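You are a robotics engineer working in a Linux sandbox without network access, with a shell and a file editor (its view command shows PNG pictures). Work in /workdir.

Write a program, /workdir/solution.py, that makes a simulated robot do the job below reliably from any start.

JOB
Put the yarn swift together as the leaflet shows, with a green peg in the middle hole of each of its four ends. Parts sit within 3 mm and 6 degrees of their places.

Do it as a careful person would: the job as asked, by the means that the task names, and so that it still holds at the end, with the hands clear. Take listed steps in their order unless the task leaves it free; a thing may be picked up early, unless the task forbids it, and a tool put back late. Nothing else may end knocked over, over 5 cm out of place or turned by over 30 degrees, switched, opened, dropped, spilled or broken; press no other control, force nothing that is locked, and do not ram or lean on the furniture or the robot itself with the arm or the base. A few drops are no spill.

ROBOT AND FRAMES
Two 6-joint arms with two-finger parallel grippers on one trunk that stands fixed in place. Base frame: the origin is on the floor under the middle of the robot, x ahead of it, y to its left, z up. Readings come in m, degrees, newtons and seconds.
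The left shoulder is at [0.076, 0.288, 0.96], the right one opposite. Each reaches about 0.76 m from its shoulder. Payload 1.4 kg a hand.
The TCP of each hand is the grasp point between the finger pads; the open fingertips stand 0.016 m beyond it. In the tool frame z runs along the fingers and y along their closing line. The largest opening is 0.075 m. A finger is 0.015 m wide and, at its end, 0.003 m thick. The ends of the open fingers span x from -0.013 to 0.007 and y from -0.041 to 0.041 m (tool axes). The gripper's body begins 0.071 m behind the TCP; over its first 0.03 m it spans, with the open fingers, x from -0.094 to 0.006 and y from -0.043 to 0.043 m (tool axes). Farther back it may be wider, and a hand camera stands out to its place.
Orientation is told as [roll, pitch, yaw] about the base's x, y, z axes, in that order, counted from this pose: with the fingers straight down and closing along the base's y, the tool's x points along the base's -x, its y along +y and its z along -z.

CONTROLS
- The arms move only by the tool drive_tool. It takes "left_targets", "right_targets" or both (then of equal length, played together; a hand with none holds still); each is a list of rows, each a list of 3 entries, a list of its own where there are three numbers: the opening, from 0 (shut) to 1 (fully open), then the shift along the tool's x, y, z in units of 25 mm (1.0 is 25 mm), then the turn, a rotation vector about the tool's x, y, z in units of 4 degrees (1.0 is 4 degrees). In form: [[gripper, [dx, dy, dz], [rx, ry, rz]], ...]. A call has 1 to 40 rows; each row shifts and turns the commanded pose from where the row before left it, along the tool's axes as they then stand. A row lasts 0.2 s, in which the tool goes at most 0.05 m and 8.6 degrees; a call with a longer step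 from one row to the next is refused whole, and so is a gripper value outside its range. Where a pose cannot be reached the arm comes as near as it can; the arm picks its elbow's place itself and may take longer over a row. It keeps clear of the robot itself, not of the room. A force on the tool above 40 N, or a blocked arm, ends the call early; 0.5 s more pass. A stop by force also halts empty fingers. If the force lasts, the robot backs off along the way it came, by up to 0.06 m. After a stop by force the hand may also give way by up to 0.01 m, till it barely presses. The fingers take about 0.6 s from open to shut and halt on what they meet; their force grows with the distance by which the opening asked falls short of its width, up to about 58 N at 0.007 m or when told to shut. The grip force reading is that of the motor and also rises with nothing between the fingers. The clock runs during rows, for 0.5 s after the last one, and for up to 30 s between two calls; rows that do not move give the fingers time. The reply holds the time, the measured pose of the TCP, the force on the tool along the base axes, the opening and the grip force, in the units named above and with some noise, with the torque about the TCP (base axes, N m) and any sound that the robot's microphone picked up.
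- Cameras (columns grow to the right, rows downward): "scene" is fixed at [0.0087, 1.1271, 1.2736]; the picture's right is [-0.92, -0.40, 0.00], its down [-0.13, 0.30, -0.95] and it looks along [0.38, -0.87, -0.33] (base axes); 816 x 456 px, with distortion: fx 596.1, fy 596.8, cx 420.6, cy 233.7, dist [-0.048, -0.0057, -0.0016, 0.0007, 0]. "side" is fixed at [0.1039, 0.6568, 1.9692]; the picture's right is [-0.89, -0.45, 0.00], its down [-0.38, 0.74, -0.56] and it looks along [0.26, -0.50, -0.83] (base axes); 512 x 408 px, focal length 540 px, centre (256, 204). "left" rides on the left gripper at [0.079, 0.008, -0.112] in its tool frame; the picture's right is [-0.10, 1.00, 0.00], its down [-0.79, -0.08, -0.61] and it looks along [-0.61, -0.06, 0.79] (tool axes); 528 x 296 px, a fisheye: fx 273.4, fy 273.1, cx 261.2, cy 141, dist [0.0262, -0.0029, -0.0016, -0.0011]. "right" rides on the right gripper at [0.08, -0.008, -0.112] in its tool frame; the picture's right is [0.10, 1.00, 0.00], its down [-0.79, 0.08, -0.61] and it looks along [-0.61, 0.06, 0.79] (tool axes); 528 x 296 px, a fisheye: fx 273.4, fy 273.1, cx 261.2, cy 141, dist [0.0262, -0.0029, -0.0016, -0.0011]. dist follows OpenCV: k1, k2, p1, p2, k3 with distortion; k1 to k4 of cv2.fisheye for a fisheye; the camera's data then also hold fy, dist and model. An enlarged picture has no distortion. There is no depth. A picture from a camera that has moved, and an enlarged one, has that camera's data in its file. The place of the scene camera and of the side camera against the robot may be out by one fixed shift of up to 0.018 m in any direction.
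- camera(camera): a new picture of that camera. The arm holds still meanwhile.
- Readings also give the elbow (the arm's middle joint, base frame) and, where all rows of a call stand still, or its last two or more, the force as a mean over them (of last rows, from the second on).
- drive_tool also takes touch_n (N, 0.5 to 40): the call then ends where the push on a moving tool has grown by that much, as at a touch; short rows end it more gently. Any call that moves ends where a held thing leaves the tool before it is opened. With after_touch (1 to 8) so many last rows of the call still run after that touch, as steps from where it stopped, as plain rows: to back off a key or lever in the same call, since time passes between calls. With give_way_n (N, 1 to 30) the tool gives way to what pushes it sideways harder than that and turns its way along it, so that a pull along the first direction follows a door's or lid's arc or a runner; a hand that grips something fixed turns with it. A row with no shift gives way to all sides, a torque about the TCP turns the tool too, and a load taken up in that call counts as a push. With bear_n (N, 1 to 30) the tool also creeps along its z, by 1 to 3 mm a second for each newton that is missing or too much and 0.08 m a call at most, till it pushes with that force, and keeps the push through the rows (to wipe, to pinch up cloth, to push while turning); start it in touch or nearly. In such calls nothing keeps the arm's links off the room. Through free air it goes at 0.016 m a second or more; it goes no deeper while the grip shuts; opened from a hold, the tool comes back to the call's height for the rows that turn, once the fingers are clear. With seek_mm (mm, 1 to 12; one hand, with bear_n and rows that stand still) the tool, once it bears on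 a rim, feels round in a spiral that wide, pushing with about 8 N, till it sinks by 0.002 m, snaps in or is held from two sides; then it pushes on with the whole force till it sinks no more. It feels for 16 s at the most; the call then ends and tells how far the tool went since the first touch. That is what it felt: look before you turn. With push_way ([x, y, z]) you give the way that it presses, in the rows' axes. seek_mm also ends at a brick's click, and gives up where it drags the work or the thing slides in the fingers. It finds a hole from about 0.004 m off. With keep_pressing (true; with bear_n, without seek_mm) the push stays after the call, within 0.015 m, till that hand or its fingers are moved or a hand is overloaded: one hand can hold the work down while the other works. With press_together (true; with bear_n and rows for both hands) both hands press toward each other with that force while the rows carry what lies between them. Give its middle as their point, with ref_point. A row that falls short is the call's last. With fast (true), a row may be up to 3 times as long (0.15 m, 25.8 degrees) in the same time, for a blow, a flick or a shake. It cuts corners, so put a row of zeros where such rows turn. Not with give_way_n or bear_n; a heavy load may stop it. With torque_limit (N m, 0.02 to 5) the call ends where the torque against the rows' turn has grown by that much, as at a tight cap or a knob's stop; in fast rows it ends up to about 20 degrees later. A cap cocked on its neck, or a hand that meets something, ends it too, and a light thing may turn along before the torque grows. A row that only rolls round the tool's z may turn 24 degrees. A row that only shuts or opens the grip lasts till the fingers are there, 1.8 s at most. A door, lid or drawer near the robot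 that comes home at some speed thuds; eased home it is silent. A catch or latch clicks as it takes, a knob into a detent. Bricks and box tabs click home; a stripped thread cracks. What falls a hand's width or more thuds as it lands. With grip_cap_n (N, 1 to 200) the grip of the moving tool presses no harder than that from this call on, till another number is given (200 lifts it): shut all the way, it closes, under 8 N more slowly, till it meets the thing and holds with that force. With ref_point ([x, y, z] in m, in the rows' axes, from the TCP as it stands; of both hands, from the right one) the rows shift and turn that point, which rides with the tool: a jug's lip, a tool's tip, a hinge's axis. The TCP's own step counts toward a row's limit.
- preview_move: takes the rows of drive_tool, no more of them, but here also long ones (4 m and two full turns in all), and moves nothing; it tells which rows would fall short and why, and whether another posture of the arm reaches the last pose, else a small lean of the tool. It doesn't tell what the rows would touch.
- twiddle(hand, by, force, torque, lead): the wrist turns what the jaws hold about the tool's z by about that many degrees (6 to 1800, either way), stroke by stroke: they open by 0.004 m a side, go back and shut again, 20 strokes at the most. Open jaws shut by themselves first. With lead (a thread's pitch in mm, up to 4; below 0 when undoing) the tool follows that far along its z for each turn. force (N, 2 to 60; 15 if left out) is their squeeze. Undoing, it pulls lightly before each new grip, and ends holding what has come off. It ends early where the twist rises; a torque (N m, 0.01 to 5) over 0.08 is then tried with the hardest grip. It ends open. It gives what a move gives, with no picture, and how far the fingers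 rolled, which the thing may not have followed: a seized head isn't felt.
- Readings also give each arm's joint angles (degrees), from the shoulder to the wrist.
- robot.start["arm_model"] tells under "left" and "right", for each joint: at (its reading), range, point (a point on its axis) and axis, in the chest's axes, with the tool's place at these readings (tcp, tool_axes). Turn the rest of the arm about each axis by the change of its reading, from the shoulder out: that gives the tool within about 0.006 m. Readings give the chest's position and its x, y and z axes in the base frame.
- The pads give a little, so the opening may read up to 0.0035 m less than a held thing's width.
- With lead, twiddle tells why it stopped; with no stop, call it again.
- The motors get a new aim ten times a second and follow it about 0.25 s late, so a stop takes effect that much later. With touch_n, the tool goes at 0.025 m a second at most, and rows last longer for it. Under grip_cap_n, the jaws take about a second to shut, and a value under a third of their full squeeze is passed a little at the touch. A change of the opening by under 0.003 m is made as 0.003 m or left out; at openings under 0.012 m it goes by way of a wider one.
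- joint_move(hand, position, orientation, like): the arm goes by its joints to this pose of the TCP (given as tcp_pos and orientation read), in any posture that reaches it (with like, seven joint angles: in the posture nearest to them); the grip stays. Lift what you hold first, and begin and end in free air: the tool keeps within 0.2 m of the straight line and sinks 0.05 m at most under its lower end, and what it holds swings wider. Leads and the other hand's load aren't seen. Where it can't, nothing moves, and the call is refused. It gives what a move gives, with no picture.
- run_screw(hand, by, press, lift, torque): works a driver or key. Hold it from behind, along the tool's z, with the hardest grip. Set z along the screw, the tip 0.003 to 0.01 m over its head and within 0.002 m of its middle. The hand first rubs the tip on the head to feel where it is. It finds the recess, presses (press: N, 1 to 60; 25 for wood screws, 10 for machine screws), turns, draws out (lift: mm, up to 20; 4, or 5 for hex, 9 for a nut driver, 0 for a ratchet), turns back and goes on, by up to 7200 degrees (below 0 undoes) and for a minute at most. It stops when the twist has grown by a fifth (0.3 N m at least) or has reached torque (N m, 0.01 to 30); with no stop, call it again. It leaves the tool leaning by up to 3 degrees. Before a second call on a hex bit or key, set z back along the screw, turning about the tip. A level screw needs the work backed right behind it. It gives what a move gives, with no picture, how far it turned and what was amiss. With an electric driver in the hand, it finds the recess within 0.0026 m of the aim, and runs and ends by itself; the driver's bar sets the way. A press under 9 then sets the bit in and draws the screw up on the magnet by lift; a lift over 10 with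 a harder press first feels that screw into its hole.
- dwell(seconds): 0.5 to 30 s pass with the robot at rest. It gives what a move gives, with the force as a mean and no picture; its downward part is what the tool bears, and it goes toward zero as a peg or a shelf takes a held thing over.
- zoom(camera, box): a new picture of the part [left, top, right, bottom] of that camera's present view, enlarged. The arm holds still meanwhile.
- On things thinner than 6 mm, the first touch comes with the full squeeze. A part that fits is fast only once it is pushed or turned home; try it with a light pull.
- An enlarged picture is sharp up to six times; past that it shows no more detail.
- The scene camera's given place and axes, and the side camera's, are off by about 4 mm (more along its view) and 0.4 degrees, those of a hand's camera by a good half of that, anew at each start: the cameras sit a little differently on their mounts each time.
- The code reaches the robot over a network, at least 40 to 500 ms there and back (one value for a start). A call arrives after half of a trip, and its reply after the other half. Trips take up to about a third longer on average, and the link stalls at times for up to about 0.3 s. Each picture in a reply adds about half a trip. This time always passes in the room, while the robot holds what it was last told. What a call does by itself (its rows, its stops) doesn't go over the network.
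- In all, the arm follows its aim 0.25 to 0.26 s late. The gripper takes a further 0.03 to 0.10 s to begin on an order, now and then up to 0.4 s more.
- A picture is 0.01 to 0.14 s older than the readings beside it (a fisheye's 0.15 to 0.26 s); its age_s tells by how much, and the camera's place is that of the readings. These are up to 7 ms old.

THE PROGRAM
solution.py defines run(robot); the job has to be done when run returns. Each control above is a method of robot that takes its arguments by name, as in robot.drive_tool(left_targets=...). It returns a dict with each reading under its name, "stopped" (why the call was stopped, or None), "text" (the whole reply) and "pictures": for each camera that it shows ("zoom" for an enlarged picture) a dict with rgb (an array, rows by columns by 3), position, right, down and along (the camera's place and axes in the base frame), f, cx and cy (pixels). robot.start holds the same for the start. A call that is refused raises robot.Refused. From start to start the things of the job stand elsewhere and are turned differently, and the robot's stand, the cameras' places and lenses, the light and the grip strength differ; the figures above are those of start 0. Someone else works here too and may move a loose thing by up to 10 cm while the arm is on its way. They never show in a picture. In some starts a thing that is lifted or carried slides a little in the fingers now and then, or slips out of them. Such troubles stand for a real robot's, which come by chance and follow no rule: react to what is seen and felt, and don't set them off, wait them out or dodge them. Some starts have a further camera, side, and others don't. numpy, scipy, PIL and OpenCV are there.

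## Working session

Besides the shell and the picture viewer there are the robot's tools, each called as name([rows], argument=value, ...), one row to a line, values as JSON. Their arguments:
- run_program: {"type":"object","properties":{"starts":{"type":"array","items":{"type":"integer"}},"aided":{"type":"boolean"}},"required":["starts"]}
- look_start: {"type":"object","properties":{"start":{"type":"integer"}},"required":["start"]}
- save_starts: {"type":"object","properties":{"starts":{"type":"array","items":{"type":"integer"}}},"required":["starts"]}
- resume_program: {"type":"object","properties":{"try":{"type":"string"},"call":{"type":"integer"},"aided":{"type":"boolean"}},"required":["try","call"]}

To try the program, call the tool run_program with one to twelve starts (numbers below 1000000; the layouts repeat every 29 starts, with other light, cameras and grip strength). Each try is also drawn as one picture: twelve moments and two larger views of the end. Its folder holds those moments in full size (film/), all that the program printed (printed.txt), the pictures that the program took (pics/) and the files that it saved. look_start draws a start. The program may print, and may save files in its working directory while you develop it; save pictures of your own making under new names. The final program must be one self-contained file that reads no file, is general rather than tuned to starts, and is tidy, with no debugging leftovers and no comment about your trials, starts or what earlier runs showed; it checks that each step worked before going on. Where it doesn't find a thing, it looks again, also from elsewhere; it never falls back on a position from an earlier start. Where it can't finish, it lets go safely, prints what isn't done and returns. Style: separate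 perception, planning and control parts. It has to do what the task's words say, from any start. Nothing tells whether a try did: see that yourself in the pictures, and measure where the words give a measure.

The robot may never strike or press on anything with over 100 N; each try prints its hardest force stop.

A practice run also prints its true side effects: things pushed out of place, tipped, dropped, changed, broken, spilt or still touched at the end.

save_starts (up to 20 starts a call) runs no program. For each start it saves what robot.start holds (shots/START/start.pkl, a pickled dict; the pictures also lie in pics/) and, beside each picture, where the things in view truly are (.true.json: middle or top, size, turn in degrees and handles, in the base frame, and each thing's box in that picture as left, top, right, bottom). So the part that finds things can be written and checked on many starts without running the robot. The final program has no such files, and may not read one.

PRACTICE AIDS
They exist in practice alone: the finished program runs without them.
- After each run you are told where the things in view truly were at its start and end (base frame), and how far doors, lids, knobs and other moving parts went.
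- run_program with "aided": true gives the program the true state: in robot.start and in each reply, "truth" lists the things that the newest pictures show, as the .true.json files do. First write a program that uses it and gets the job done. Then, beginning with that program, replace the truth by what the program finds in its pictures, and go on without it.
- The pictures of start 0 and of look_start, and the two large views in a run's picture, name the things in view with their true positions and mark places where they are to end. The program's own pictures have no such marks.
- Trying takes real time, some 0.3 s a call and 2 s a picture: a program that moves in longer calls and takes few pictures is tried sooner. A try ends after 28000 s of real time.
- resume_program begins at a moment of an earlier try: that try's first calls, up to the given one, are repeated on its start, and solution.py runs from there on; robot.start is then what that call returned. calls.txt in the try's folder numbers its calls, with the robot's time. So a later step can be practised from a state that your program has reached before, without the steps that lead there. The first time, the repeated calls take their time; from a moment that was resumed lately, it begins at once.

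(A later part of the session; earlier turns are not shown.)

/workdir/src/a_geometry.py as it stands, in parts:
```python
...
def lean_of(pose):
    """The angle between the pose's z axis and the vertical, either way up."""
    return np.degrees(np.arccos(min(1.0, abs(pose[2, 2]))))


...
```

```bash
cd /workdir; cat src/b_perception.py | sed -n 330,773p
```

```text
    """Notes how well the picture bears the item out, by its weaker kind of edges."""
    edges = match.edges
    near = match.valid & (abs(edge_equations(picture, carry(item.pose, edges["point"]), match)[0]) < 1.2)
    coloured = match.likeness > 0.25
    good = near & (coloured | (match.contrast > 0.12) | (edges["colour"] == STEEL))
    telling = match.outline | edges["hole"]
    lengthwise = abs(edges["tangent"][:, np.subtract(*item.shape.bounds()).argmin()]) > 0.9999
    shares = [good[group].mean() for group in (telling & lengthwise, telling & ~lengthwise) if group.sum() >= 8]
    item.support = (0.7 * min(shares, default=0.0) + 0.3 * max(shares, default=0.0)) \
        * ramp((good & coloured).sum() / max(good.sum(), 1), 0.05, 0.3)
    item.seen = int(telling.sum())
    item.remoteness = picture.remoteness(item.place)
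    middle = abs(edges["point"][:, 0]) < 0.021
    item.merit = (good & middle).sum() - 2.0 * (telling & middle & ~good).sum()


def peaks(score, threshold, gap, count):
    """Map cells of the best scores, at least gap apart."""
    score, found = score.copy(), []
    while len(found) < count and score.max() > threshold:
        i, j = np.unravel_index(score.argmax(), score.shape)
        found.append((i, j))
        cv2.circle(score, (int(j), int(i)), int(gap / MAP_STEP), -1.0, -1)
    return found


def spot_slabs(picture, like, length, width, height, count=4):
    """Level poses at which a rectangle of this likeness and size may lie, best first."""
    like, seen = picture.from_above(like, height)
    evidence = cv2.resize((2 * like - 1) * seen, None, fx=0.5, fy=0.5, interpolation=cv2.INTER_AREA)
    rows, columns = evidence.shape
    side = int(np.hypot(rows, columns)) + 1
    inner = [int(size / MAP_STEP / 4) * 2 + 1 for size in (length, width)]
    outer = [inner[0] + 10, inner[1] + 6]
    best, best_yaw = np.full(evidence.shape, -1, np.float32), np.zeros(evidence.shape)
    for yaw in range(-90, 90, 3):
        warp = cv2.getRotationMatrix2D((columns / 2, rows / 2), -yaw, 1)
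        warp[:, 2] += (side / 2 - columns / 2, side / 2 - rows / 2)
        turned = cv2.warpAffine(evidence, warp, (side, side))
        core, whole = (cv2.boxFilter(turned, -1, tuple(size[::-1]), normalize=False) for size in (inner, outer))
        ring = np.prod(outer) - np.prod(inner)
        score = 0.6 * core / np.prod(inner) - 0.4 * (whole - core) / ring
        score = cv2.warpAffine(score, warp, (columns, rows), flags=cv2.INTER_LINEAR | cv2.WARP_INVERSE_MAP)
        best_yaw[score > best], best = yaw, np.maximum(score, best)
    best = cv2.resize(best, None, fx=2, fy=2, interpolation=cv2.INTER_CUBIC)
    return [level(MAP_X[i], MAP_Y[j], height, best_yaw[i // 2, j // 2])
            for i, j in peaks(best, 0.35, max(0.03, width), count)]


def spot_discs(picture, height, count=4):
    """Level poses at which a white ring with a dark hole may lie, best first."""
    light, seen = picture.from_above(np.log(picture.rgb[..., 1] + 0.05), height)
    white = picture.from_above(whiteness(picture.rgb), height)[0]
    radius = np.hypot(*np.mgrid[-18:19, -18:19]) * MAP_STEP

    def mean(image, near, far):
        kernel = ((radius >= near) & (radius <= far)).astype(np.float32)
        return cv2.filter2D(image, -1, kernel / kernel.sum())

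    face = mean(light, 0.009, 0.019)
    blotchy = np.sqrt(np.maximum(mean(light**2, 0.009, 0.019) - face**2, 0))
    score = np.minimum(face - mean(light, 0, 0.003), 0.5) + np.minimum(face - mean(light, 0.027, 0.034), 0.3)
    score = (score - 3 * blotchy) * (mean(white * seen, 0.009, 0.019) > 0.8) * seen
    return [level(MAP_X[i], MAP_Y[j], height) for i, j in peaks(score, 0.12, 0.03, count)]


def spot_pegs(picture, height, count=6):
    """Poses at which a peg may stand with its shoulder at this height, best first."""
    green = likeness(picture.rgb, GREEN)

    def layer(z):
        like, seen = picture.from_above(green, height + z)
        return cv2.blur((2 * like - 1) * seen, (5, 5))

    body = np.mean([layer(z) for z in np.linspace(0.005, PEG_LENGTH - 0.005, 6)], axis=0)
    ends = np.mean([layer(z) for z in (-0.022, -0.014, PEG_LENGTH + 0.014)], axis=0)
    return [level(MAP_X[i], MAP_Y[j], height) for i, j in peaks(0.7 * body - 0.3 * ends, 0.55, 0.04, count)]


def spot(picture, shape):
    """Guesses at where things of this shape are in the picture."""
    if shape is BOARD:
        like = np.max([likeness(picture.rgb, colour) for colour in (SLATE, WOOD, DARK, GREEN)], axis=0)
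        return [Item(shape, pose, spread(100, 1, 0.3, 15))
                for pose in spot_slabs(picture, like, *BOARD_SIZE[:2], TABLE + BOARD_SIZE[2], count=3)]
    if shape is DISC:
        return [Item(shape, raised(pose, -DISC_HEIGHT / 2), spread(100, 4, 4, 0.01))
                for pose in spot_discs(picture, TABLE + 0.016)]
    if shape is SEATED_PEG:
        return [Item(shape, pose, spread(100, 1, 1, 0.01))
                for height in (SOCKET_TOP, 2 * BAR_HEIGHT + DISC_HEIGHT) for pose in spot_pegs(picture, TABLE + height)]
    if shape is PEG:
        poses = spot_slabs(picture, likeness(picture.rgb, GREEN), PEG_LENGTH, 2 * PEG_RADIUS, TABLE + 0.011)
        return [Item(shape, pose @ turn("z", yaw) @ LYING @ shift(z=-PEG_LENGTH / 2), spread((5, 100), 100, (10, 4), 0.01))
                for pose in poses for yaw in (0, 180)]
    length = 2 * shape.bounds()[1][0]
    return [Item(shape, raised(pose, -0.005), spread(100, 8, (0.5, 2), 15))
            for pose in spot_slabs(picture, likeness(picture.rgb, shape.colour), length, BAR_WIDTH, TABLE + 0.022)]


PEGS = ("first peg", "second peg", "third peg", "fourth peg")
BOARDS = ("one board", "other board")
FEET, ARMS = ("base", "cross foot"), ("lower arm", "upper arm")
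STAND = (*FEET, "disc")
SHAPES = {**dict.fromkeys(BOARDS, BOARD), "base": BASE, "cross foot": FOOT, "lower arm": LOWER_ARM,
          "upper arm": UPPER_ARM_BAR, **dict.fromkeys(PEGS, SEATED_PEG), "disc": DISC}
TWINS = {BASE: FOOT, FOOT: BASE, LOWER_ARM: UPPER_ARM_BAR, UPPER_ARM_BAR: LOWER_ARM}


class Scene:
    """Where the things were last seen."""

    def __init__(self):
        self.things = {}
        self.lost = {}      # where things were last known to be before they went missing
        self.built = {}     # the parts of the swift so far, each with its place on the base
        self.swift = None   # the base's pose, as all the parts on its pin tell it
        self.spin = 0.0     # how far the arms have turned on the pin
        self.sockets = []   # those that pegs were taken from
        self.helper = []    # the hand that steadies the swift, while it does

    def besides(self, *names):
        return [item for name, item in self.things.items() if name not in names] + self.sockets + self.helper

    def boards(self):
        return [self.things[name] for name in BOARDS if name in self.things]

    def obstacles(self, *names):
        """The things but these, and the room that the seated pegs would sweep if the arms turned."""
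        pegs = [self.place_of(name) for name in PEGS if name in self.built]
        sweep = [Item(PEGS_SWEEP, level(*self.swift[:2, 3], pose[2, 3])) for pose in pegs[:1]]
        return self.besides(*names) + sweep

    def place_of(self, name):
        return self.swift @ turn("z", 0.0 if name in STAND else self.spin) @ self.built[name]

    def expected(self, name):
        """The thing as remembered; set exactly level if it seems to rest as it should."""
        item = self.things[name]
        if item.held:
            return item
        if item.shape is PEG:
            return Item(PEG, item.pose, spread((2, 5), 5, (4, 2), 0.01))
        x, y, z = item.place
        on_board = nearest_gap([(x, y, TABLE + 0.003)], self.boards()) < 0
        if item.shape is BOARD:
            rest, lean = TABLE + BOARD_SIZE[2], 0.4
        elif item.shape is DISC:
            rest, lean = TABLE + on_board * BOARD_SIZE[2] + DISC_HEIGHT / 2, 0.3
        elif item.shape.boxes:
            rest, lean = TABLE + on_board * RAIL_TOP + BAR_HEIGHT / 2, 0.1
        else:
            rest, lean = TABLE + SOCKET_TOP, 1.2
        yaw = 3 if item.shape.boxes else 0.01
        if name in self.built:
            rocks = name not in STAND and "upper arm" in self.built
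            return Item(item.shape, self.place_of(name), spread(3, 0.4, max(lean, 1.0 * rocks), yaw))
        if lean_of(item.pose) < 2.5 and abs(z - rest) < 0.005:
            return Item(item.shape, level(x, y, rest, yaw_of(item.pose)), spread(5, 0.4, lean, yaw))
        return Item(item.shape, item.pose, spread(5, 3, (1, 2) if item.shape.boxes else 3, yaw))

    def update(self, items, unsure=()):
        """Remembers the items; hidden parts of the swift follow those that were seen."""
        self.things.update(items)
        on_pin = {name: items[name] for name in self.built if name in items and name not in (*PEGS, *unsure)}
        if not on_pin:
            return

        def turned(names):
            turns = [wrap(yaw_of(on_pin[name].pose) - yaw_of(self.place_of(name)), 180)
                     for name in names if name in on_pin]
            return np.mean(turns) if turns else 0.0

        weights = [item.pose[:2, :2] @ np.linalg.inv(item.doubt)[:2, :2] @ item.pose[:2, :2].T
                   for item in on_pin.values()]
        centre = np.linalg.solve(sum(weights), sum(w @ item.place[:2] for w, item in zip(weights, on_pin.values())))
        self.swift = level(*centre, self.swift[2, 3], yaw_of(self.swift) + turned(FEET))
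        self.spin += turned(ARMS)
        self.arrange(set(self.built) - set(items))

    def arrange(self, names):
        for name in names:
            self.things[name] = replace(self.things[name], pose=self.place_of(name))


class Reckoning:
    """A Kalman filter over both arms' errors and the things' places (x, y and yaw).

    A thing seen from two postures shows how the arm errs, and that in turn corrects the places
    of all the things that this arm has seen.
    """
    ARM_DOUBT = np.array([0.5, 0.8, 0.8, 4, 2, 4, 2.5, 2.5, 2.5, 25, 25, 25, 1, 1, 1, 0.3, 0.2, 0.2])
    TIP_DOUBT = 0.004       # the readings are much truer in position than in orientation
    PLANAR = [0, 1, 5]
    UNKNOWN, RESTLESS = spread(100, 0, 0, 30)[PLANAR], spread(0.7, 0, 0, 0.3)[PLANAR]

    def __init__(self, arms, scene):
        self.arms, self.scene = arms, scene
        self.joints = {arm.side: np.zeros(6) for arm in arms}
        blocks = {arm.side: self._arm_doubt(arm) for arm in arms}
        blocks.update(dict.fromkeys(SHAPES, np.diag(self.UNKNOWN**2)))
        self.covariance = block_diag(*blocks.values())
        ends = np.cumsum([len(block) for block in blocks.values()])
        self.slots = {name: np.arange(end - len(blocks[name]), end) for name, end in zip(blocks, ends)}

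    def _arm_doubt(self, arm):
        doubt = np.diag(self.ARM_DOUBT**2)
        slope = arm.sensitivity(shift(*ARM_ROOT[arm.side] + (0.38, 0, -0.1)) @ pointing(10))[:3]
        gain = doubt @ slope.T @ np.linalg.inv(slope @ doubt @ slope.T + self.TIP_DOUBT**2 * np.eye(3))
        return doubt - gain @ slope @ doubt

    def _fade(self, slots, kept, sizes):
        self.covariance[slots] *= kept
        self.covariance[:, slots] *= kept
        self.covariance[slots, slots] += np.square(sizes)

    def forget(self, name):
        self._fade(self.slots[name], 0.0, self.UNKNOWN)

    def expect(self, arm, read):
        """The tool's likely true pose at a new reading, and the covariance of that."""
        joints, slots = joints_of(arm.side, read)[0], self.slots[arm.side]
        kept = 0.98 * np.exp(-np.linalg.norm(joints - self.joints[arm.side]) / 60)
        sway = self.ARM_DOUBT[arm.SWAY] * (1 + (arm.joint_errors(read)[2] / 12)**2)
        self._fade(slots[arm.SWAY], kept, sway * np.sqrt(1 - kept**2))
        arm.errors[arm.SWAY] *= kept
        self.joints[arm.side] = joints
        slope = arm.sensitivity(read)
        doubt = slope @ self.covariance[np.ix_(slots, slots)] @ slope.T
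        return arm.true_pose(read), doubt + np.diag(spread(0.1, 0.1, 0.01, 0.01)**2)

    def learn(self, arm, read, tool, items, guesses):
        """Takes in items as a picture with the tool at this pose shows them, and as they were expected."""
        guesses = dict(guesses)
        for name, item in sorted(items.items(), key=lambda pair: pair[1].remoteness):
            built = name in self.scene.built
            if item.held or item.shape is PEG or built and name in PEGS:
                continue
            mark = "base" if built else name
            self._fade(self.slots[mark], 1.0, self.RESTLESS)
            for moved in (False, True):
                if moved:
                    self.forget(mark)
                seen = item.moved(arm.true_pose(read) @ inverse(tool))
                change = self._update(*self._surprise(arm, read, mark, seen, guesses[name], built and name in ARMS))
                if change is not None:
                    self._apply(change, guesses)
                    break

    def _surprise(self, arm, read, mark, seen, guess, spins):
        """How the thing as seen differs from the guess: the difference, its slope and its noise."""
        axes = block_diag(seen.pose[:3, :3], seen.pose[:3, :3])
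        loose = guess.spread.copy()
        loose[self.PLANAR] = 0.0005, 0.0005, 0.003 if seen.shape.boxes and not spins else 1.0
        lever = np.eye(6)
        lever[:3, 3:] = np.cross(np.eye(3), seen.place - arm.true_pose(read)[:3, 3]).T
        slope = np.zeros((6, len(self.covariance)))
        slope[:, self.slots[arm.side]] = -lever @ arm.sensitivity(read)
        slope[self.PLANAR, self.slots[mark]] = 1.0
        return (sway_between(guess.pose, seen.pose) + axes @ seen.leaning, slope,
                axes @ (seen.doubt + np.diag(loose**2)) @ axes.T)

    def _update(self, surprise, slope, noise):
        """The change that explains the surprise, or None if that is beyond belief."""
        weight = np.linalg.inv(slope @ self.covariance @ slope.T + noise)
        if surprise @ weight @ surprise > 25:
            return None
        gain = self.covariance @ slope.T @ weight
        self.covariance -= gain @ slope @ self.covariance
        self.covariance = (self.covariance + self.covariance.T) / 2
        return gain @ surprise

    def _apply(self, change, guesses):
        def motion(mark, pivot):
            x, y, yaw = change[self.slots[mark]]
            return swayed(pivot, (x, y, 0, 0, 0, yaw))

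        scene = self.scene
        for arm in self.arms:
            arm.errors += change[self.slots[arm.side]]
        swift = motion("base", scene.swift[:3, 3]) if scene.built else None
        for things in (scene.things, guesses):
            for name, item in things.items():
                things[name] = item.moved(swift if name in scene.built else motion(name, item.place))
        if scene.built:
            scene.swift = swift @ scene.swift


class Sighting:
    """What one picture shows: the items found in it, and its camera as corrected by them."""

    def __init__(self, picture, scene):
        self.picture, self.scene, self.items = picture, scene, {}

    def _cover(self, names):
        things = {**self.scene.things, **self.items}
        return [item for name, item in things.items() if name not in names and item.shape is not BOARD] + self.scene.helper

    def _accept(self, picture, items):
        motion = picture.pose @ inverse(self.picture.pose)
        self.items = {**{name: item.moved(motion) for name, item in self.items.items()}, **items}
        self.picture = picture

    def in_view(self, item):
        return self.picture.shows(carry(item.pose, item.shape.edges["point"])).mean()

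    def confirm(self, guesses, unsure=()):
        """Fits the guesses together and keeps those that the picture bears out."""
        guesses = {name: item for name, item in guesses.items() if self.in_view(item) > 0.1}
        swift = [name for name in self.scene.built if name in guesses]
        loose = [[name] for name, item in guesses.items()
                 if name not in swift and not item.held and item.shape is not BOARD]
        guesses.update({name: self._better_hold(name, item) for name, item in guesses.items() if item.held})
        for group in [swift] * bool(swift) + loose:
            others = self._cover(guesses) + [item for name, item in guesses.items() if name not in group]
            guesses.update(zip(group, self._better_start([guesses[name] for name in group], others)))
        for name in set(unsure) & set(guesses):
            guess, others = guesses[name], self._cover(guesses) + [guesses[other] for other in guesses if other != name]
            wide = replace(guess, spread=guess.spread * (3, 3, 2, 2, 2, 2))
            starts = [wide.moved(shift(z=height)) for height in (0.0, 0.006, 0.012)]
            guesses[name] = self._best_of(guess, starts, others)
        while guesses:
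            picture, items = fit(self.picture, list(guesses.values()), self._cover(guesses))
            found = {name: item for name, item in zip(guesses, items) if item.found}
            if len(found) == len(guesses):
                return self._accept(picture, found)
            guesses = {name: guesses[name] for name in found}

    def _better_start(self, guesses, others):
        """The guesses as they are, or shifted over the table together if that fits better."""
        motion = slide(self.picture, guesses, guesses + others)[1]
        slid = [guess.moved(motion) for guess in guesses]
        distance, angle = apart(guesses[0].pose, slid[0].pose)
        if distance < 0.003 and angle < 1:
            return guesses

        def borne_out(start):
            items = fit(self.picture, start, others)[1]
            return sum(item.support * item.seen for item in items) / (10 + sum(item.seen for item in items))

        return max(guesses, slid, key=borne_out)

    def _better_hold(self, name, guess):
        """The guess at a held part, allowing for it to have pivoted or slid between the fingers."""
        tool, others = self.picture.tool, self._cover([name])
        loose = replace(guess, spread=guess.spread * (2, 2, 4, 2, 2, 2))
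        starts = [loose.moved(shift(z=-sink) @ tool @ turn("y", pivot) @ inverse(tool))
                  for pivot in (0, 4, -4, 8, -8, 13, -13, 19, -19, 26, -26) for sink in (0.0, 0.006, 0.012)]
        return self._best_of(guess, starts, others)

    def _best_of(self, guess, starts, others):
        """The guess, at the pose of the first fit that is well borne out, or else of the best nearby."""
        def worth(item):
            distance, angle = apart(guess.pose, item.pose)
            return item.found * (item.support - 5 * distance - 0.003 * angle) * np.sqrt(item.seen)

        best = guess
        for count, start in enumerate([guess, *starts]):
            best = max(best, fit(self.picture, [start], others)[1][0], key=worth)
            if best.support > max(0.78, 0.94 - 0.08 * count):
                break
        return replace(guess, pose=best.pose)

    def find_swift(self):
        """Puts the scene's swift where the picture shows it, however it was shifted or its arms spun."""
        scene = self.scene
        stand, rotor = ([name for name in scene.built if (name in STAND) == low] for low in (True, False))

        def best_motion(names, centres, widest, reach):
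            items, pivot = [scene.expected(name) for name in names], scene.swift[:3, 3]
            trials = []
            for centre, yaw in itertools.product(centres, np.arange(-widest, widest + 1, 12)):
                jump = swayed(pivot, (*centre[:2] - pivot[:2], 0, 0, 0, np.radians(yaw)))
                moved = [item.moved(jump) for item in items]
                score, motion = slide(self.picture, moved, moved + self._cover(names), reach)
                trials.append((score * (1 - abs(yaw) / 900), motion @ jump))
            return max(trials, key=lambda trial: trial[0])[1]

        top = scene.things[(rotor or stand)[0]]
        likely = spot_slabs(self.picture, likeness(self.picture.rgb, top.shape.colour),
                            2 * top.shape.bounds()[1][0], BAR_WIDTH, top.place[2] + BAR_HEIGHT / 2)
        centres = [pose[:3, 3] for pose in [scene.swift, *likely]
                   if np.linalg.norm((pose - scene.swift)[:2, 3]) < 0.16
                   and all(np.linalg.norm(pose[:2, 3] - item.place[:2]) > 0.03 for item in self._cover(scene.built)
                           if not item.held)]
        scene.swift = best_motion(rotor or stand, centres, 180 if set(rotor) & set(PEGS) else 84, 0.012) @ scene.swift
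        scene.arrange(scene.built)
        if rotor:
            scene.swift, scene.spin = scene.swift @ turn("z", scene.spin), 0.0
            yaw = yaw_of(best_motion(stand, [scene.swift[:3, 3]], 84, 0.002))
            scene.swift, scene.spin = scene.swift @ turn("z", yaw), -yaw
            scene.arrange(scene.built)

    def is_twin(self, name, item):
        """Whether the middle of this bar looks more like that of its look-alike."""
        if item.shape not in TWINS:
            return False
        twin = Item(TWINS[item.shape], item.pose, spread(1, 1, 0.3, 0.3))
        own = replace(twin, shape=item.shape)
        merits = [fit(self.picture, [guess], self._cover([name]))[1][0].merit for guess in (own, twin)]
        return merits[1] >= merits[0]

    def in_line(self, first, second):
        """Whether one of two things hides the other's middle."""
        return any(front.shape.hides(carry(inverse(front.pose) @ back.pose, [np.mean(back.shape.bounds(), axis=0)]),
                                     carry(inverse(front.pose), self.picture.eye))[0]
                   for front, back in ((first, second), (second, first)))

    def _tilts(self):
        """The picture with its camera as told and, while that is in much doubt, tilted either way."""
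        sizes, axes = np.linalg.eigh(self.picture.doubt[3:5, 3:5])
        step = np.r_[0, 0, 0, np.sqrt(sizes[-1]) * axes[:, -1], 0]
        counts = (0, 1, -1, 2, -2) if sizes[-1] > np.radians(2)**2 else (0,)
        return [self.picture.moved(swayed(self.picture.tool[:3, 3], count * step)) for count in counts]

    def discover(self, name):
        """Searches the whole picture for a thing; returns whether it is there."""
        shape = SHAPES[name]
        best = (SURE_SUPPORT - 0.1 * (shape is DISC), None)     # the disc is as light as the table
        taken = [item for other, item in {**self.scene.things, **self.items}.items()
                 if other != name and item.shape.colour == shape.colour]
        gap = 0.15 if shape is BOARD else 0.025 if shape.boxes else 0.05
        for picture in self._tilts():
            for guess in spot(picture, shape) + (spot(picture, PEG) if name in self.scene.lost and name in PEGS else []):
                trial = copy.copy(self)
                trial._accept(picture, {})
                if picture.remoteness(guess.place) > FARTHEST_VIEW or trial.in_view(guess) < 0.4 \
                        or any(np.linalg.norm(guess.place[:2] - other.place[:2]) < gap for other in taken):
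                    continue
                trial.confirm({name: guess})
                item = trial.items.get(name)
                if trial.picture is not picture and item.support > best[0] and trial._plainly_shows(name, taken):
                    best = item.support, trial
            if best[0] > 0.92:
                break
        if best[1]:
            self.picture, self.items = best[1].picture, best[1].items
        return bool(best[1])

    def _plainly_shows(self, name, alike):
        """Whether enough of a thing is in view to tell it from its look-alikes."""
        item = self.items[name]
        return self.in_view(item) > (0.5 if item.shape is BOARD else 0.7) and self.picture.shows(item.place[None])[0] \
            and not any(self.in_line(item, other) for other in alike) and not self.is_twin(name, item)
```

```bash
cd /workdir; cat src/d_control.py; cat dev/z_debug.py; cat dev/tr.sh; ls runs | tail -15
```

```text
# ======================================================================================
# Control
# ======================================================================================

ROW_SHIFT, ROW_TURN, ROWS_PER_CALL = 0.025, 4.0, 40
LARGEST_LAG = spread(12, 25, 3, 3)
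WIDE_VIEW = np.radians([-41, -31, 41, 31])


class Mishap(Exception):
    """A step went wrong in a way that calls for a fresh look and another go."""


class SwiftLost(Mishap):
    """The swift is not where it was last seen."""


class Hand:
    """One arm with its gripper and camera; all poses are true ones, as far as they are known."""

    def __init__(self, robot, side):
        self.robot, self.side, self.arm = robot, side, ArmModel(side)
        self._note(robot.start)
        shot = robot.start["pictures"][side]
        self.focal, self.centre, self.size = shot["f"], (shot["cx"], shot["cy"]), shot["rgb"].shape[1::-1]
        self.mount = self.told_mount = inverse(self.read) @ camera_pose(shot)
        self.aim, self.order = self.read, min(1.0, self.opening / FULL_OPENING)
        self.lag, self.trail, self.gains = np.zeros(6), np.zeros(6), None

    def _note(self, reply):
        angles = reply[f"{self.side}_orientation"]
        self.read = rigid(Rotation.from_euler("xyz", angles, degrees=True).as_matrix() @ FINGERS_DOWN,
                          reply[f"{self.side}_tcp_pos"])
        self.opening = reply[f"{self.side}_gripper_width"]

    @property
    def pose(self):
        return self.arm.true_pose(self.read)

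    def _drive(self, aims, **options):
        """Sends the commanded pose through the aims."""
        aims = [self.aim, *aims, aims[-1]]
        steps = [untwist(inverse(first) @ second) for first, second in zip(aims, aims[1:])]
        rows = [[self.order, (step[:3] / ROW_SHIFT).tolist(), (np.degrees(step[3:]) / ROW_TURN).tolist()]
                for step in steps]
        for step in np.diff(joints_of(self.side, np.array(aims))[0], axis=0):
            self.trail = np.clip(self.trail + step, -JOINT_PLAY, JOINT_PLAY)
        for first in range(0, len(rows), ROWS_PER_CALL):
            reply = self.robot.drive_tool(**{f"{self.side}_targets": rows[first:first + ROWS_PER_CALL]}, **options)
            self._note(reply)
            if reply["stopped"]:
                self.aim = self.read
                raise Mishap(f"the {self.side} hand was stopped ({reply['stopped']})")
        self.aim = aims[-1]

    def _glide(self, waypoints, pace):
        """Rows' aims through the waypoints, easing in and out of each leg.

        The arm strays from its readings where the joints' errors change quickly, so it goes slowly there.
        """
        aims, start, shares = [], self.aim, np.linspace(0, 1, 9)
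        for end in waypoints:
            poses = blend(self.side, start, end, shares)
            joints, errors = joints_of(self.side, np.array(poses))[0], [self.arm.joint_errors(pose) for pose in poses]
            steps = np.c_[np.array([apart(*pair) for pair in zip(poses, poses[1:])]) / (pace, 4),
                          np.diff(joints, axis=0) / 4.5, np.diff(errors, axis=0) / 0.6]
            rows = np.r_[0, np.cumsum(abs(steps).max(axis=1))]
            count = int(np.ceil(rows[-1] - 0.01))
            eased = rows[-1] * (1 - np.cos(np.pi * np.arange(1, count) / max(count, 1))) / 2
            aims += blend(self.side, start, end, np.interp(eased, rows, shares)) + [end] * (count > 0)
            start = end
        return aims or [start]

    def move(self, *waypoints, pace=0.025):
        """Goes through free air; ends within a few millimetres of the last waypoint."""
        for _ in range(2):
            self._drive(self._glide([self.arm.read_pose(pose) for pose in waypoints], pace))
            if np.all(abs(sway_between(self.read, self.aim)) < LARGEST_LAG):
                return
            self.aim, waypoints = self.read, waypoints[-1:]     # the robot has cut a row short

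    def nudge(self, goal, pace=0.008, touching=False):
        """Goes to a pose nearby, making up for the arm's sag and for the play of joints that turn back."""
        start = joints_of(self.side, self.aim)[0] - self.trail
        if not touching:
            self.lag = np.clip(sway_between(self.read, forward(self.side, start)), -2 * LARGEST_LAG, 2 * LARGEST_LAG)
        goal = self.arm.read_pose(goal)
        end = joints_of(self.side, swayed(goal[:3, 3], self.lag) @ goal)[0]
        trail = np.where(abs(end - start) > JOINT_PLAY / 4, np.sign(end - start) * JOINT_PLAY, self.trail)
        self._drive(self._glide([forward(self.side, joints + trail) for joints in (start, end)], pace))

    def give(self, point):
        """The motion by which the soft arm yields to one newton that pushes up at the point."""
        joints, tip = joints_of(self.side, self.read)[0], self.pose[:3, 3]
        slopes = np.array([sway_between(self.read, forward(self.side, joints + 0.01 * step)) for step in np.eye(6)])
        slopes /= np.radians(0.01)
        return slopes.T @ (slopes @ np.r_[UP, np.cross(point - tip, UP)] / JOINT_STIFFNESS)

    def press(self, point, force):
        """Pushes straight down at the point with about this force, and lets up again."""
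        low = swayed(self.aim[:3, 3], -force * self.give(point)) @ self.aim
        self._drive(blend(self.side, self.aim, low, [0.2, 0.4, 0.6, 0.8, 1, 1, 1, 0.6, 0.3, 0]))

    def stir(self, radius):
        """Circles sideways about the present aim, to free a part that rests on a rim."""
        angles = np.radians(np.arange(0, 481, 40))
        self._drive([shift(radius * np.cos(angle), radius * np.sin(angle)) @ self.aim for angle in angles] + [self.aim])

    def set_opening(self, opening):
        self.order = opening / FULL_OPENING
        self._drive([self.aim] * 3)

    def wait(self, seconds):
        self._note(self.robot.dwell(seconds=seconds))

    def view_of(self, points):
        """The angles, left, top, right and bottom, within which the camera sees the points."""
        local = carry(inverse(self.pose @ self.mount), points)
        angles = unit(local[:, :2]) * np.arctan2(np.hypot(local[:, 0], local[:, 1]), local[:, 2])[:, None]
        return np.r_[angles.min(axis=0) - 0.05, angles.max(axis=0) + 0.05]

    def picture(self, reckoning, view):
        box = np.clip(view * self.focal + np.tile(self.centre, 2), 0, np.tile(self.size, 2))
        shot = self.robot.zoom(camera=self.side, box=[int(edge) for edge in box])["pictures"]["zoom"]
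        self.read = camera_pose(shot) @ inverse(self.told_mount)
        picture = Picture(shot, self.mount, *reckoning.expect(self.arm, self.read), self.opening, self.gains)
        self.gains = picture.gains
        return picture

    def recentre(self, offset):
        """Takes in that the camera shows the middle of the jaws this far along the tool's y."""
        self.mount = shift(y=-offset) @ self.mount
        self.arm.errors[self.arm.TOOL] += (0, 1000 * offset, 0)




# ---- development tracing (not part of the final program)
import pickle as _pickle, time as _time, traceback as _tb, io as _io, base64 as _b64, zlib as _zl
_LOG = open("trace.txt", "w")
_REC, _LOOKS = [], {}
_STATE = dict(call=0, t=0.0, last={})
def _p(*a): print(*a, file=_LOG, flush=True)
def _f(v, n=1): return "[" + " ".join(f"{x:.{n}f}" for x in np.ravel(v)) + "]"
def _d(a, b):
    e = untwist(inverse(a) @ b); return _f(e[:3] * 1000) + _f(np.degrees(e[3:]))
class _Robot:
    def __init__(self, robot): self._r, self.start, self.Refused = robot, robot.start, robot.Refused
    def __getattr__(self, name):
        def call(**kw):
            r = getattr(self._r, name)(**kw)
            _STATE["call"] += 1; _STATE["t"] = r.get("time_s", _STATE["t"]); _STATE["last"] = r
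            keep = {k: v for k, v in r.items() if k not in ("pictures", "text", "arm_model")}
            keep["pictures"] = {c: {k: v for k, v in p.items() if k != "rgb"} for c, p in (r.get("pictures") or {}).items()}
            _REC.append((name, kw, keep))
            for line in r.get("text", "").splitlines():
                if "sound" in line or "heard" in line or "stopped" in line or "short" in line: _p("   !!", _STATE["call"], line[:200])
            return r
        return call
def _dumps(obj):
    names = {id(v): k for k, v in globals().items() if isinstance(v, Shape) or isinstance(v, type) and v.__module__ == Shape.__module__}
    class P(_pickle.Pickler):
        def persistent_id(s, o): return "robot" if isinstance(o, _Robot) else names.get(id(o))
    f = _io.BytesIO(); P(f, 4).dump(obj); return _zl.compress(f.getvalue())
def _loads(blob, robot):
    class U(_pickle.Unpickler):
        def persistent_load(s, k): return robot if k == "robot" else globals()[k]
    return U(_io.BytesIO(_zl.decompress(blob))).load()
def _wrap(cls, name, before=None, after=None):
    inner = getattr(cls, name)
    def outer(self, *a, **k):
        if before: before(self, *a, **k)
        out = inner(self, *a, **k)
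        if after: after(self, out, *a, **k)
        return out
    setattr(cls, name, outer)
_SHORT = {"one board": "B1", "other board": "B2", "base": "ba", "cross foot": "ft", "lower arm": "lo", "upper arm": "up", "disc": "di",
          "first peg": "p1", "second peg": "p2", "third peg": "p3", "fourth peg": "p4"}
_TRUE = {"base": "swift base", "cross foot": "dark cross foot", "disc": "bearing disc", "lower arm": "swift arm", "upper arm": "swift arm"}
def _off(name, item):
    c = [t["centre"][:2] for t in _STATE["last"].get("truth") or [] if t["name"].endswith(_TRUE.get(name) or ("yarn peg" if "peg" in name else "board"))]
    return min((item.place[:2] - np.array(x) for x in c), key=np.linalg.norm) * 1000 if c else None
def _mis(self, step):
    m = Misfit.of(self.scene.things[step.name], self.seat(step))
    return f"h{1000 * m.height:.1f} m{_f(1000 * (turn('z', 180 - yaw_of(self.hand.pose))[:2, :2] @ m.miss))} l{m.lean:.1f} t{m.twist:.1f}"
def _looked(self, seen, *a, **k):
    th, step = self.scene.things, _STATE.get("step")
    s = " ".join(f"{_SHORT.get(n, n)}{min(99, th[n].support * 100):.0f}" for n in th if n in seen)
    offs = [o for o in (_off(n, th[n]) for n in seen) if o is not None]
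    if offs: s += " W" + _f(np.median(offs, axis=0), 0)
    if step and step.name in seen and self.scene.swift is not None:
        if self.load or k.get("unsure"): s += " " + _mis(self, step)
        if self.load and step.name in PEGS: s += f" above{1000 * Misfit.of(th[step.name], self.level_seat(step)).height:.1f}"
        if self.load and apart(self.load.pose, inverse(self.load.plan.grip.tool))[1] > 2.5: s += " hand" + _d(inverse(self.load.plan.grip.tool), self.load.pose)
        if not self.load and not k.get("unsure") and "plan" in _STATE: s += " grasp" + _d(th[step.name].pose, self.hand.pose @ inverse(_STATE["plan"].grip.tool))
    if "lower arm" in self.scene.built and abs(self.scene.spin) > 1: s += f" spin{self.scene.spin:.1f}"
    if k.get("swift_lost"): s += " SWIFT" + _f(self.scene.swift[:2, 3], 3) + f"y{yaw_of(self.scene.swift):.0f}"
    if k.get("missing"):
        s += "\n      " + " ".join(f"{_SHORT[n]}{_f(th[n].place, 3)}y{yaw_of(th[n].pose):.0f}l{lean_of(th[n].pose):.1f}" for n in k["missing"] if n in th)
    _p(f"  #{_STATE['call']} {self.hand.side[0]} {s}")
def _looking(self, *a, **k): _LOOKS[_STATE["call"] + 1] = _dumps((self, a, k, _STATE.get("step")))
_wrap(Workplace, "look", before=_looking, after=_looked)
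def _taking(self, name, plan, *a, **k):
    _STATE["plan"] = plan
    _p(f"TAKE {name} #{_STATE['call']} t={_STATE['t']} {plan.arm.side} tilt {lean_of(plan.grip.tool):.0f} x{plan.grip.tool[0,3]*1000:.0f} spins {plan.spin} {plan.seat_spin} cost {plan.cost:.0f} at {_f(self.scene.things[name].place, 3)}")
_wrap(Builder, "take", before=_taking)
def _performing(self, step):
    _STATE.update(step=step); _STATE.pop("plan", None)
    if step.name not in self.scene.built:
        _LOOKS[-_STATE["call"]] = _dumps((self, (), {}, step))
        _p(f"STEP {step.name} #{_STATE['call']} seat {_f(self.seat(step)[:3,3],3)} yaw {yaw_of(self.seat(step)):.0f} errors", *[_f(a.errors[:6]) + _f(a.errors[9:12], 0) for a in self.arms])
_wrap(Builder, "perform", before=_performing)
for _n in ("search", "search_swift", "survey", "dive", "sink", "plug_in", "let_go", "recover", "lose", "drag", "set_down", "steady"):
    _wrap(Builder, _n, before=lambda self, *a, _n=_n, **k: _p("   >", _n, *[_f(1000 * (x[:3, 3] if x.ndim == 2 else x)) if isinstance(x, np.ndarray) else _f(1000 * x.way) + _f(lean_of(x.tool)) if isinstance(x, Drag) else x for x in a if not isinstance(x, Step)]))
_wrap(Hand, "stir", after=lambda self, out, r: _p(f"    stir {1000 * r:.1f}"))
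_wrap(Hand, "press", after=lambda self, out, point, force: _p(f"    press {force:.0f}"))
_wrap(Hand, "nudge", after=lambda self, out, *a, **k: _p(f"     nudge err{_f((self.pose - a[0])[:3, 3] * 1000)} lag{_f(self.lag[:3] * 1000)} F{_f(_STATE['last'][self.side + '_force'], 0)} w{self.opening*1000:.1f}"))
_wrap(Hand, "set_opening", after=lambda self, out, o: _p(f"     jaw {o*1000:.0f} -> {self.opening*1000:.1f}"))
def print(*a, _print=print, **k):
    _print(*a, **k)
    if "file" not in k: _p("SAID", *a)
_run, _RESUME = run, None
def run(robot):
    t0 = _time.time(); wrapped = _Robot(robot)
    if _RESUME:
        state = _loads(_b64.b64decode(_RESUME), wrapped)[0]
        Builder.__init__ = lambda self, robot: vars(self).update(vars(state))
        vars(state).setdefault("helper", None); vars(state.scene).setdefault("helper", [])
    try: _run(wrapped)
    except Exception:
        _p(_tb.format_exc()); raise
    finally:
        _p(f"END real {_time.time() - t0:.0f}s cpu {_time.process_time():.0f}s calls {_STATE['call']}")
        _pickle.dump(dict(start=robot.start, calls=_REC, looks=_LOOKS), open("rec.pkl", "wb"))
#!/bin/sh
# tr.sh START [from-pattern] : newest trace of a start
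f=$(ls -d /workdir/runs/*_start$1 | tail -1)/trace.txt
sed -n "/${2:-.}/,\$p" $f | grep -v -E "^ +(nudge|jaw)" | cut -c1-${3:-150}
037_start16
038_start0
039_start16
040_start14
040_start17
040_start18
040_start29
040_start31
040_start34
040_start35
040_start38
040_start39
040_start40
040_start41
040_start42
```

```bash
cd /workdir; python3 - <<'E'
import re
p='dev/z_debug.py'; s=open(p).read()
s=s.replace("""if isinstance(x, Drag) else x for x in a""","""if isinstance(x, Drag) else f"{x.arm.side} tilt {lean_of(x.grip.tool):.0f} spin {x.spin}" if isinstance(x, Transfer) else x for x in a""")
open(p,'w').write(s)
E
dev/tr.sh 29 "STEP third" 170 | grep -v -E "^ +\[|^ +\[" | head -50; sed -n 1,140p src/a_geometry.py
```

```text
STEP third peg #161 seat [0.450 0.077 0.788] yaw 90 errors [-0.1 0.4 0.1 1.7 0.5 -1.4][10 -1 1] [0.1 0.3 -0.1 -2.3 -0.3 2.0][-7 -2 3]
TAKE third peg #161 t=247.3 right tilt 28 x0 spins 0 315 cost 3 at [0.511 -0.316 0.764]
  #165 r p193 p387 W[-1 -4] grasp[-0.4 -0.2 103.7][0.7 0.0 0.2]
  #167 r p197 p390 W[-1 -4] grasp[1.8 -0.4 63.4][-0.4 -0.4 0.1]
  #169 r p195 p398 p492 W[-1 -4] grasp[-0.6 0.9 -0.1][0.1 -0.2 -0.3]
  #172 r p192 p386 W[-1 -4] h9.9 m[55.5 -393.3] l1.0 t0.0 above11.5
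  #174 r p386 lo99 up99 W[-1 -2] h114.8 m[0.6 -2.2] l0.9 t0.0 above116.4
   > plug_in
  #175 r p386 W[-1 -4] h114.9 m[0.3 -2.3] l1.0 t0.0 above116.5
  #176 r p387 lo99 up99 W[-1 -2] h114.5 m[0.6 -2.3] l0.8 t0.0 above115.8
  #178 r p384 up99 W[-1 -3] h45.5 m[1.4 1.7] l1.0 t0.0 above46.9
  #180 r p388 up99 W[-0 -4] h20.0 m[-1.3 1.5] l0.8 t0.0 above21.2
  #182 r p389 up98 W[-0 -4] h16.3 m[-1.0 0.1] l0.7 t0.0 above17.3
  #184 r p389 up99 W[-1 -2] h16.3 m[0.3 -0.7] l0.7 t0.0 above17.2 spin-1.1
  #186 r p392 up99 W[-1 -3] h15.9 m[0.1 -0.2] l0.7 t0.0 above16.7 spin-1.3
  #188 r p391 up99 W[-1 -4] h14.0 m[0.0 0.1] l0.5 t0.0 above15.1 spin-1.3
  #190 r p390 up98 W[-0 -4] h11.4 m[0.4 0.1] l0.2 t0.0 above12.1 spin-1.1
  #192 r p397 up99 W[-1 -3] h7.6 m[0.2 0.0] l0.7 t0.0 above8.3
  #194 r p397 up99 W[-0 -3] h3.9 m[-0.1 -0.1] l0.3 t0.0 above4.9
  #196 r p395 up99 W[-1 -3] h1.9 m[0.2 0.0] l0.4 t0.0 above2.6
   > let_go
  #199 r p386 lo99 up99 W[-0 -3] h-1.2 m[1.1 -0.1] l0.1 t0.0
STEP fourth peg #199 seat [0.345 -0.029 0.788] yaw 0 errors [-0.2 0.4 0.1 1.7 0.5 -1.4][10 -1 1] [0.1 0.5 -0.4 -2.1 -0.3 2.0][-8 -3 2]
TAKE fourth peg #199 t=307.4 right tilt 20 x0 spins 0 45 cost 0 at [0.410 -0.327 0.764]
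  #202 r p185 p286 p490 W[-1 -4] grasp[1.3 1.5 102.3][0.3 -0.2 0.3]
  #204 r p188 p287 p476 W[-1 -4] grasp[-0.8 -1.4 61.4][0.3 -0.1 -0.2]
  #206 r p189 p293 p498 W[-1 -4] grasp[0.4 -1.1 1.2][0.1 -0.1 -0.1]
  #209 r p188 p289 p476 W[-1 -4] h14.8 m[54.3 -300.8] l0.6 t0.0 above13.4
  #211 r p498 ft96 lo99 up96 W[-0 -2] h115.2 m[-2.9 -0.8] l0.2 t0.0 above115.9
   > plug_in
  #212 r p496 ft99 lo97 up92 ba84 W[-0 -3] h115.0 m[-2.8 -0.5] l0.6 t0.0 above115.8
  #214 r p497 ft99 lo97 up85 ba60 W[-0 -4] h42.1 m[0.0 0.5] l0.4 t0.0 above42.7
  #216 r p491 ft99 lo95 up84 ba82 W[0 -4] h22.4 m[-0.6 0.5] l0.4 t0.0 above22.9
  #218 r p489 ft99 lo94 up66 ba78 W[0 -4] h17.6 m[-0.6 0.3] l0.1 t0.0 above18.2
  #220 r p498 ft99 lo95 up86 ba81 W[1 -4] h15.9 m[0.3 0.2] l0.2 t0.0 above16.3
  #222 r p499 ft99 lo91 up87 ba82 W[0 -4] h14.4 m[-0.3 0.1] l0.3 t0.0 above14.9
  #224 r p496 ft99 lo94 up82 ba88 W[0 -4] h12.5 m[0.3 -0.1] l0.3 t0.0 above12.8
  #226 r p499 ft99 lo96 up74 ba85 W[0 -4] h8.5 m[-0.3 0.1] l0.2 t0.0 above8.9
  #228 r p498 lo96 up83 ba88 W[0 -4] h6.2 m[0.3 0.0] l0.2 t0.0 above6.5
  #230 r p496 lo95 up78 ba88 W[0 -4] h3.7 m[0.5 -0.1] l0.4 t0.0 above4.2
  #232 r p499 lo95 up72 ba85 W[0 -4] h0.0 m[0.3 -0.1] l0.1 t0.0 above0.2
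   > let_go
  #235 r p393 p498 ft77 lo99 up97 W[0 -4] h-1.0 m[0.8 0.2] l0.3 t0.0
STEP first peg #235 seat [0.555 -0.029 0.788] yaw 0 errors [-0.2 0.4 0.1 1.7 0.5 -1.4][10 -1 1] [0.1 0.4 -0.4 -2.1 -0.4 2.0][-8 -2 1]
TAKE first peg #235 t=354.7 right tilt 35 x0 spins 345 30 cost 8 at [0.519 -0.416 0.764]
  #238 r p195 W[-1 -4] grasp[0.5 0.7 104.7][0.6 0.6 0.3]
  #240 r p199 W[-1 -3] grasp[-1.4 -1.8 61.7][0.2 -0.0 -0.1]
  #242 r p199 p294 W[-1 -3] grasp[0.3 -1.4 2.6][0.1 -0.1 -0.1]
  #244 r p199 p299 W[-1 -3] grasp[0.3 0.1 -0.0][-0.2 -0.3 -0.0]
  #247 r p199 p299 W[-1 -4] h9.7 m[68.1 -383.1] l0.4 t0.0 above10.6
"""Builds the yarn swift: base, cross foot, bearing disc, two arms, four pegs.

Every part is located by fitting its edge model to a hand camera's picture. The part in
the hand and the place where it belongs are measured in the same picture, so the arm's own
errors drop out. Lengths are in metres, angles in degrees unless a name says otherwise.
"""
import copy
import functools
import itertools
from dataclasses import dataclass, field, replace

import cv2
import numpy as np
from scipy.linalg import block_diag
from scipy.spatial.distance import cdist
from scipy.spatial.transform import Rotation

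# ======================================================================================
# Geometry
# ======================================================================================

UP = np.array([0.0, 0.0, 1.0])
FINGERS_DOWN = np.diag([-1.0, 1.0, -1.0])


def rigid(rotation=np.eye(3), position=(0.0, 0.0, 0.0)):
    pose = np.eye(4)
    pose[:3, :3], pose[:3, 3] = rotation, position
    return pose


def inverse(pose):
    return np.linalg.inv(pose)


def carry(pose, points):
    """The points, given in the pose's frame, in the frame that the pose is given in."""
    return np.asarray(points, float) @ pose[:3, :3].T + pose[:3, 3]


def shift(x=0.0, y=0.0, z=0.0):
    return rigid(position=(x, y, z))


def turn(axis, degrees):
    vector = np.zeros(3)
    vector["xyz".index(axis)] = np.radians(degrees)
    return rigid(cv2.Rodrigues(vector)[0])


def twist(vector):
    """The pose made of a shift (first three entries) and a rotation vector in radians."""
    return rigid(cv2.Rodrigues(np.asarray(vector[3:], float))[0], vector[:3])


def untwist(pose):
    return np.r_[pose[:3, 3], Rotation.from_matrix(pose[:3, :3]).as_rotvec()]


def swayed(pivot, vector):
    """The motion that shifts the pivot and turns about it, along the room's axes."""
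    return shift(*pivot) @ twist(vector) @ shift(*-pivot)


def sway_between(first, second):
    return np.r_[second[:3, 3] - first[:3, 3], untwist(second @ inverse(first))[3:]]


def level(x, y, z, yaw=0.0):
    return shift(x, y, z) @ turn("z", yaw)


def raised(pose, height):
    return shift(z=height) @ pose


def pointing(tilt):
    """A tool frame whose fingers lean from straight down toward +x by tilt."""
    return turn("y", -tilt) @ rigid(FINGERS_DOWN)


def yaw_of(pose):
    return np.degrees(np.arctan2(pose[1, 0], pose[0, 0]))


def lean_of(pose):
    """The angle between the pose's z axis and the vertical, either way up."""
    return np.degrees(np.arccos(min(1.0, abs(pose[2, 2]))))


def wrap(angle, period=360.0):
    return (angle + period / 2) % period - period / 2


def unit(vectors):
    vectors = np.asarray(vectors, float)
    return vectors / (np.linalg.norm(vectors, axis=-1, keepdims=True) + 1e-12)


def apart(first, second):
    """Distance and angle between two poses."""
    step = untwist(inverse(first) @ second)
    return np.linalg.norm(step[:3]), np.degrees(np.linalg.norm(step[3:]))


def spread(xy, z, lean, yaw):
    """Standard deviations of a pose, from millimetres and degrees."""
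    return np.r_[np.r_[np.ones(2) * xy, z] / 1000, np.radians(np.r_[np.ones(2) * lean, yaw])]


# ======================================================================================
# The robot
# ======================================================================================

ARM_ROOT = {"left": np.array([0.06, 0.3, 0.96]), "right": np.array([0.06, -0.3, 0.96])}
SHOULDER_OUT, UPPER_ARM, FOREARM, WRIST_DROP = 0.02, 0.264, (0.245, 0.06), 0.074
TCP_FROM_WRIST = np.array([-0.044, 0.0, -0.1662])
CAMERA_PLACE = np.array([0.079, 0.0, -0.112])   # in the tool frame
JOINT_RANGE = np.array([[-140, 140], [-48, 118], [16, 175], [-88, 88], [-88, 88], [-118, 118]])
JOINT_STIFFNESS = np.array([160, 160, 160, 30, 30, 30])     # newton metres a radian
JOINT_PLAY = np.array([0.08, 0.33, 0.13, 0.1, 0.12, 0.06])  # by which friction makes a joint trail its aim
FULL_OPENING = 0.075


def links(side, joints):
    """The poses of forearm, wrist and tool at these joint angles: swing, shoulder, elbow, pitch, roll, twist."""
    swing, shoulder, elbow, pitch, roll, spin = joints
    forearm = (level(*ARM_ROOT[side], swing) @ shift(SHOULDER_OUT) @ turn("y", shoulder)
               @ shift(z=UPPER_ARM) @ turn("y", elbow - 90))
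    wrist = forearm @ shift(FOREARM[0], 0, FOREARM[1]) @ turn("y", pitch - 90) @ shift(z=-WRIST_DROP)
    return forearm, wrist, wrist @ turn("x", roll) @ turn("z", spin) @ rigid(FINGERS_DOWN, TCP_FROM_WRIST)


def forward(side, joints):
    return links(side, joints)[-1]


def joints_of(side, poses):
    """Joint angles for one or many tool poses, and how far each is from a stretched arm."""
    hand = poses[..., :3, :3] @ FINGERS_DOWN
```

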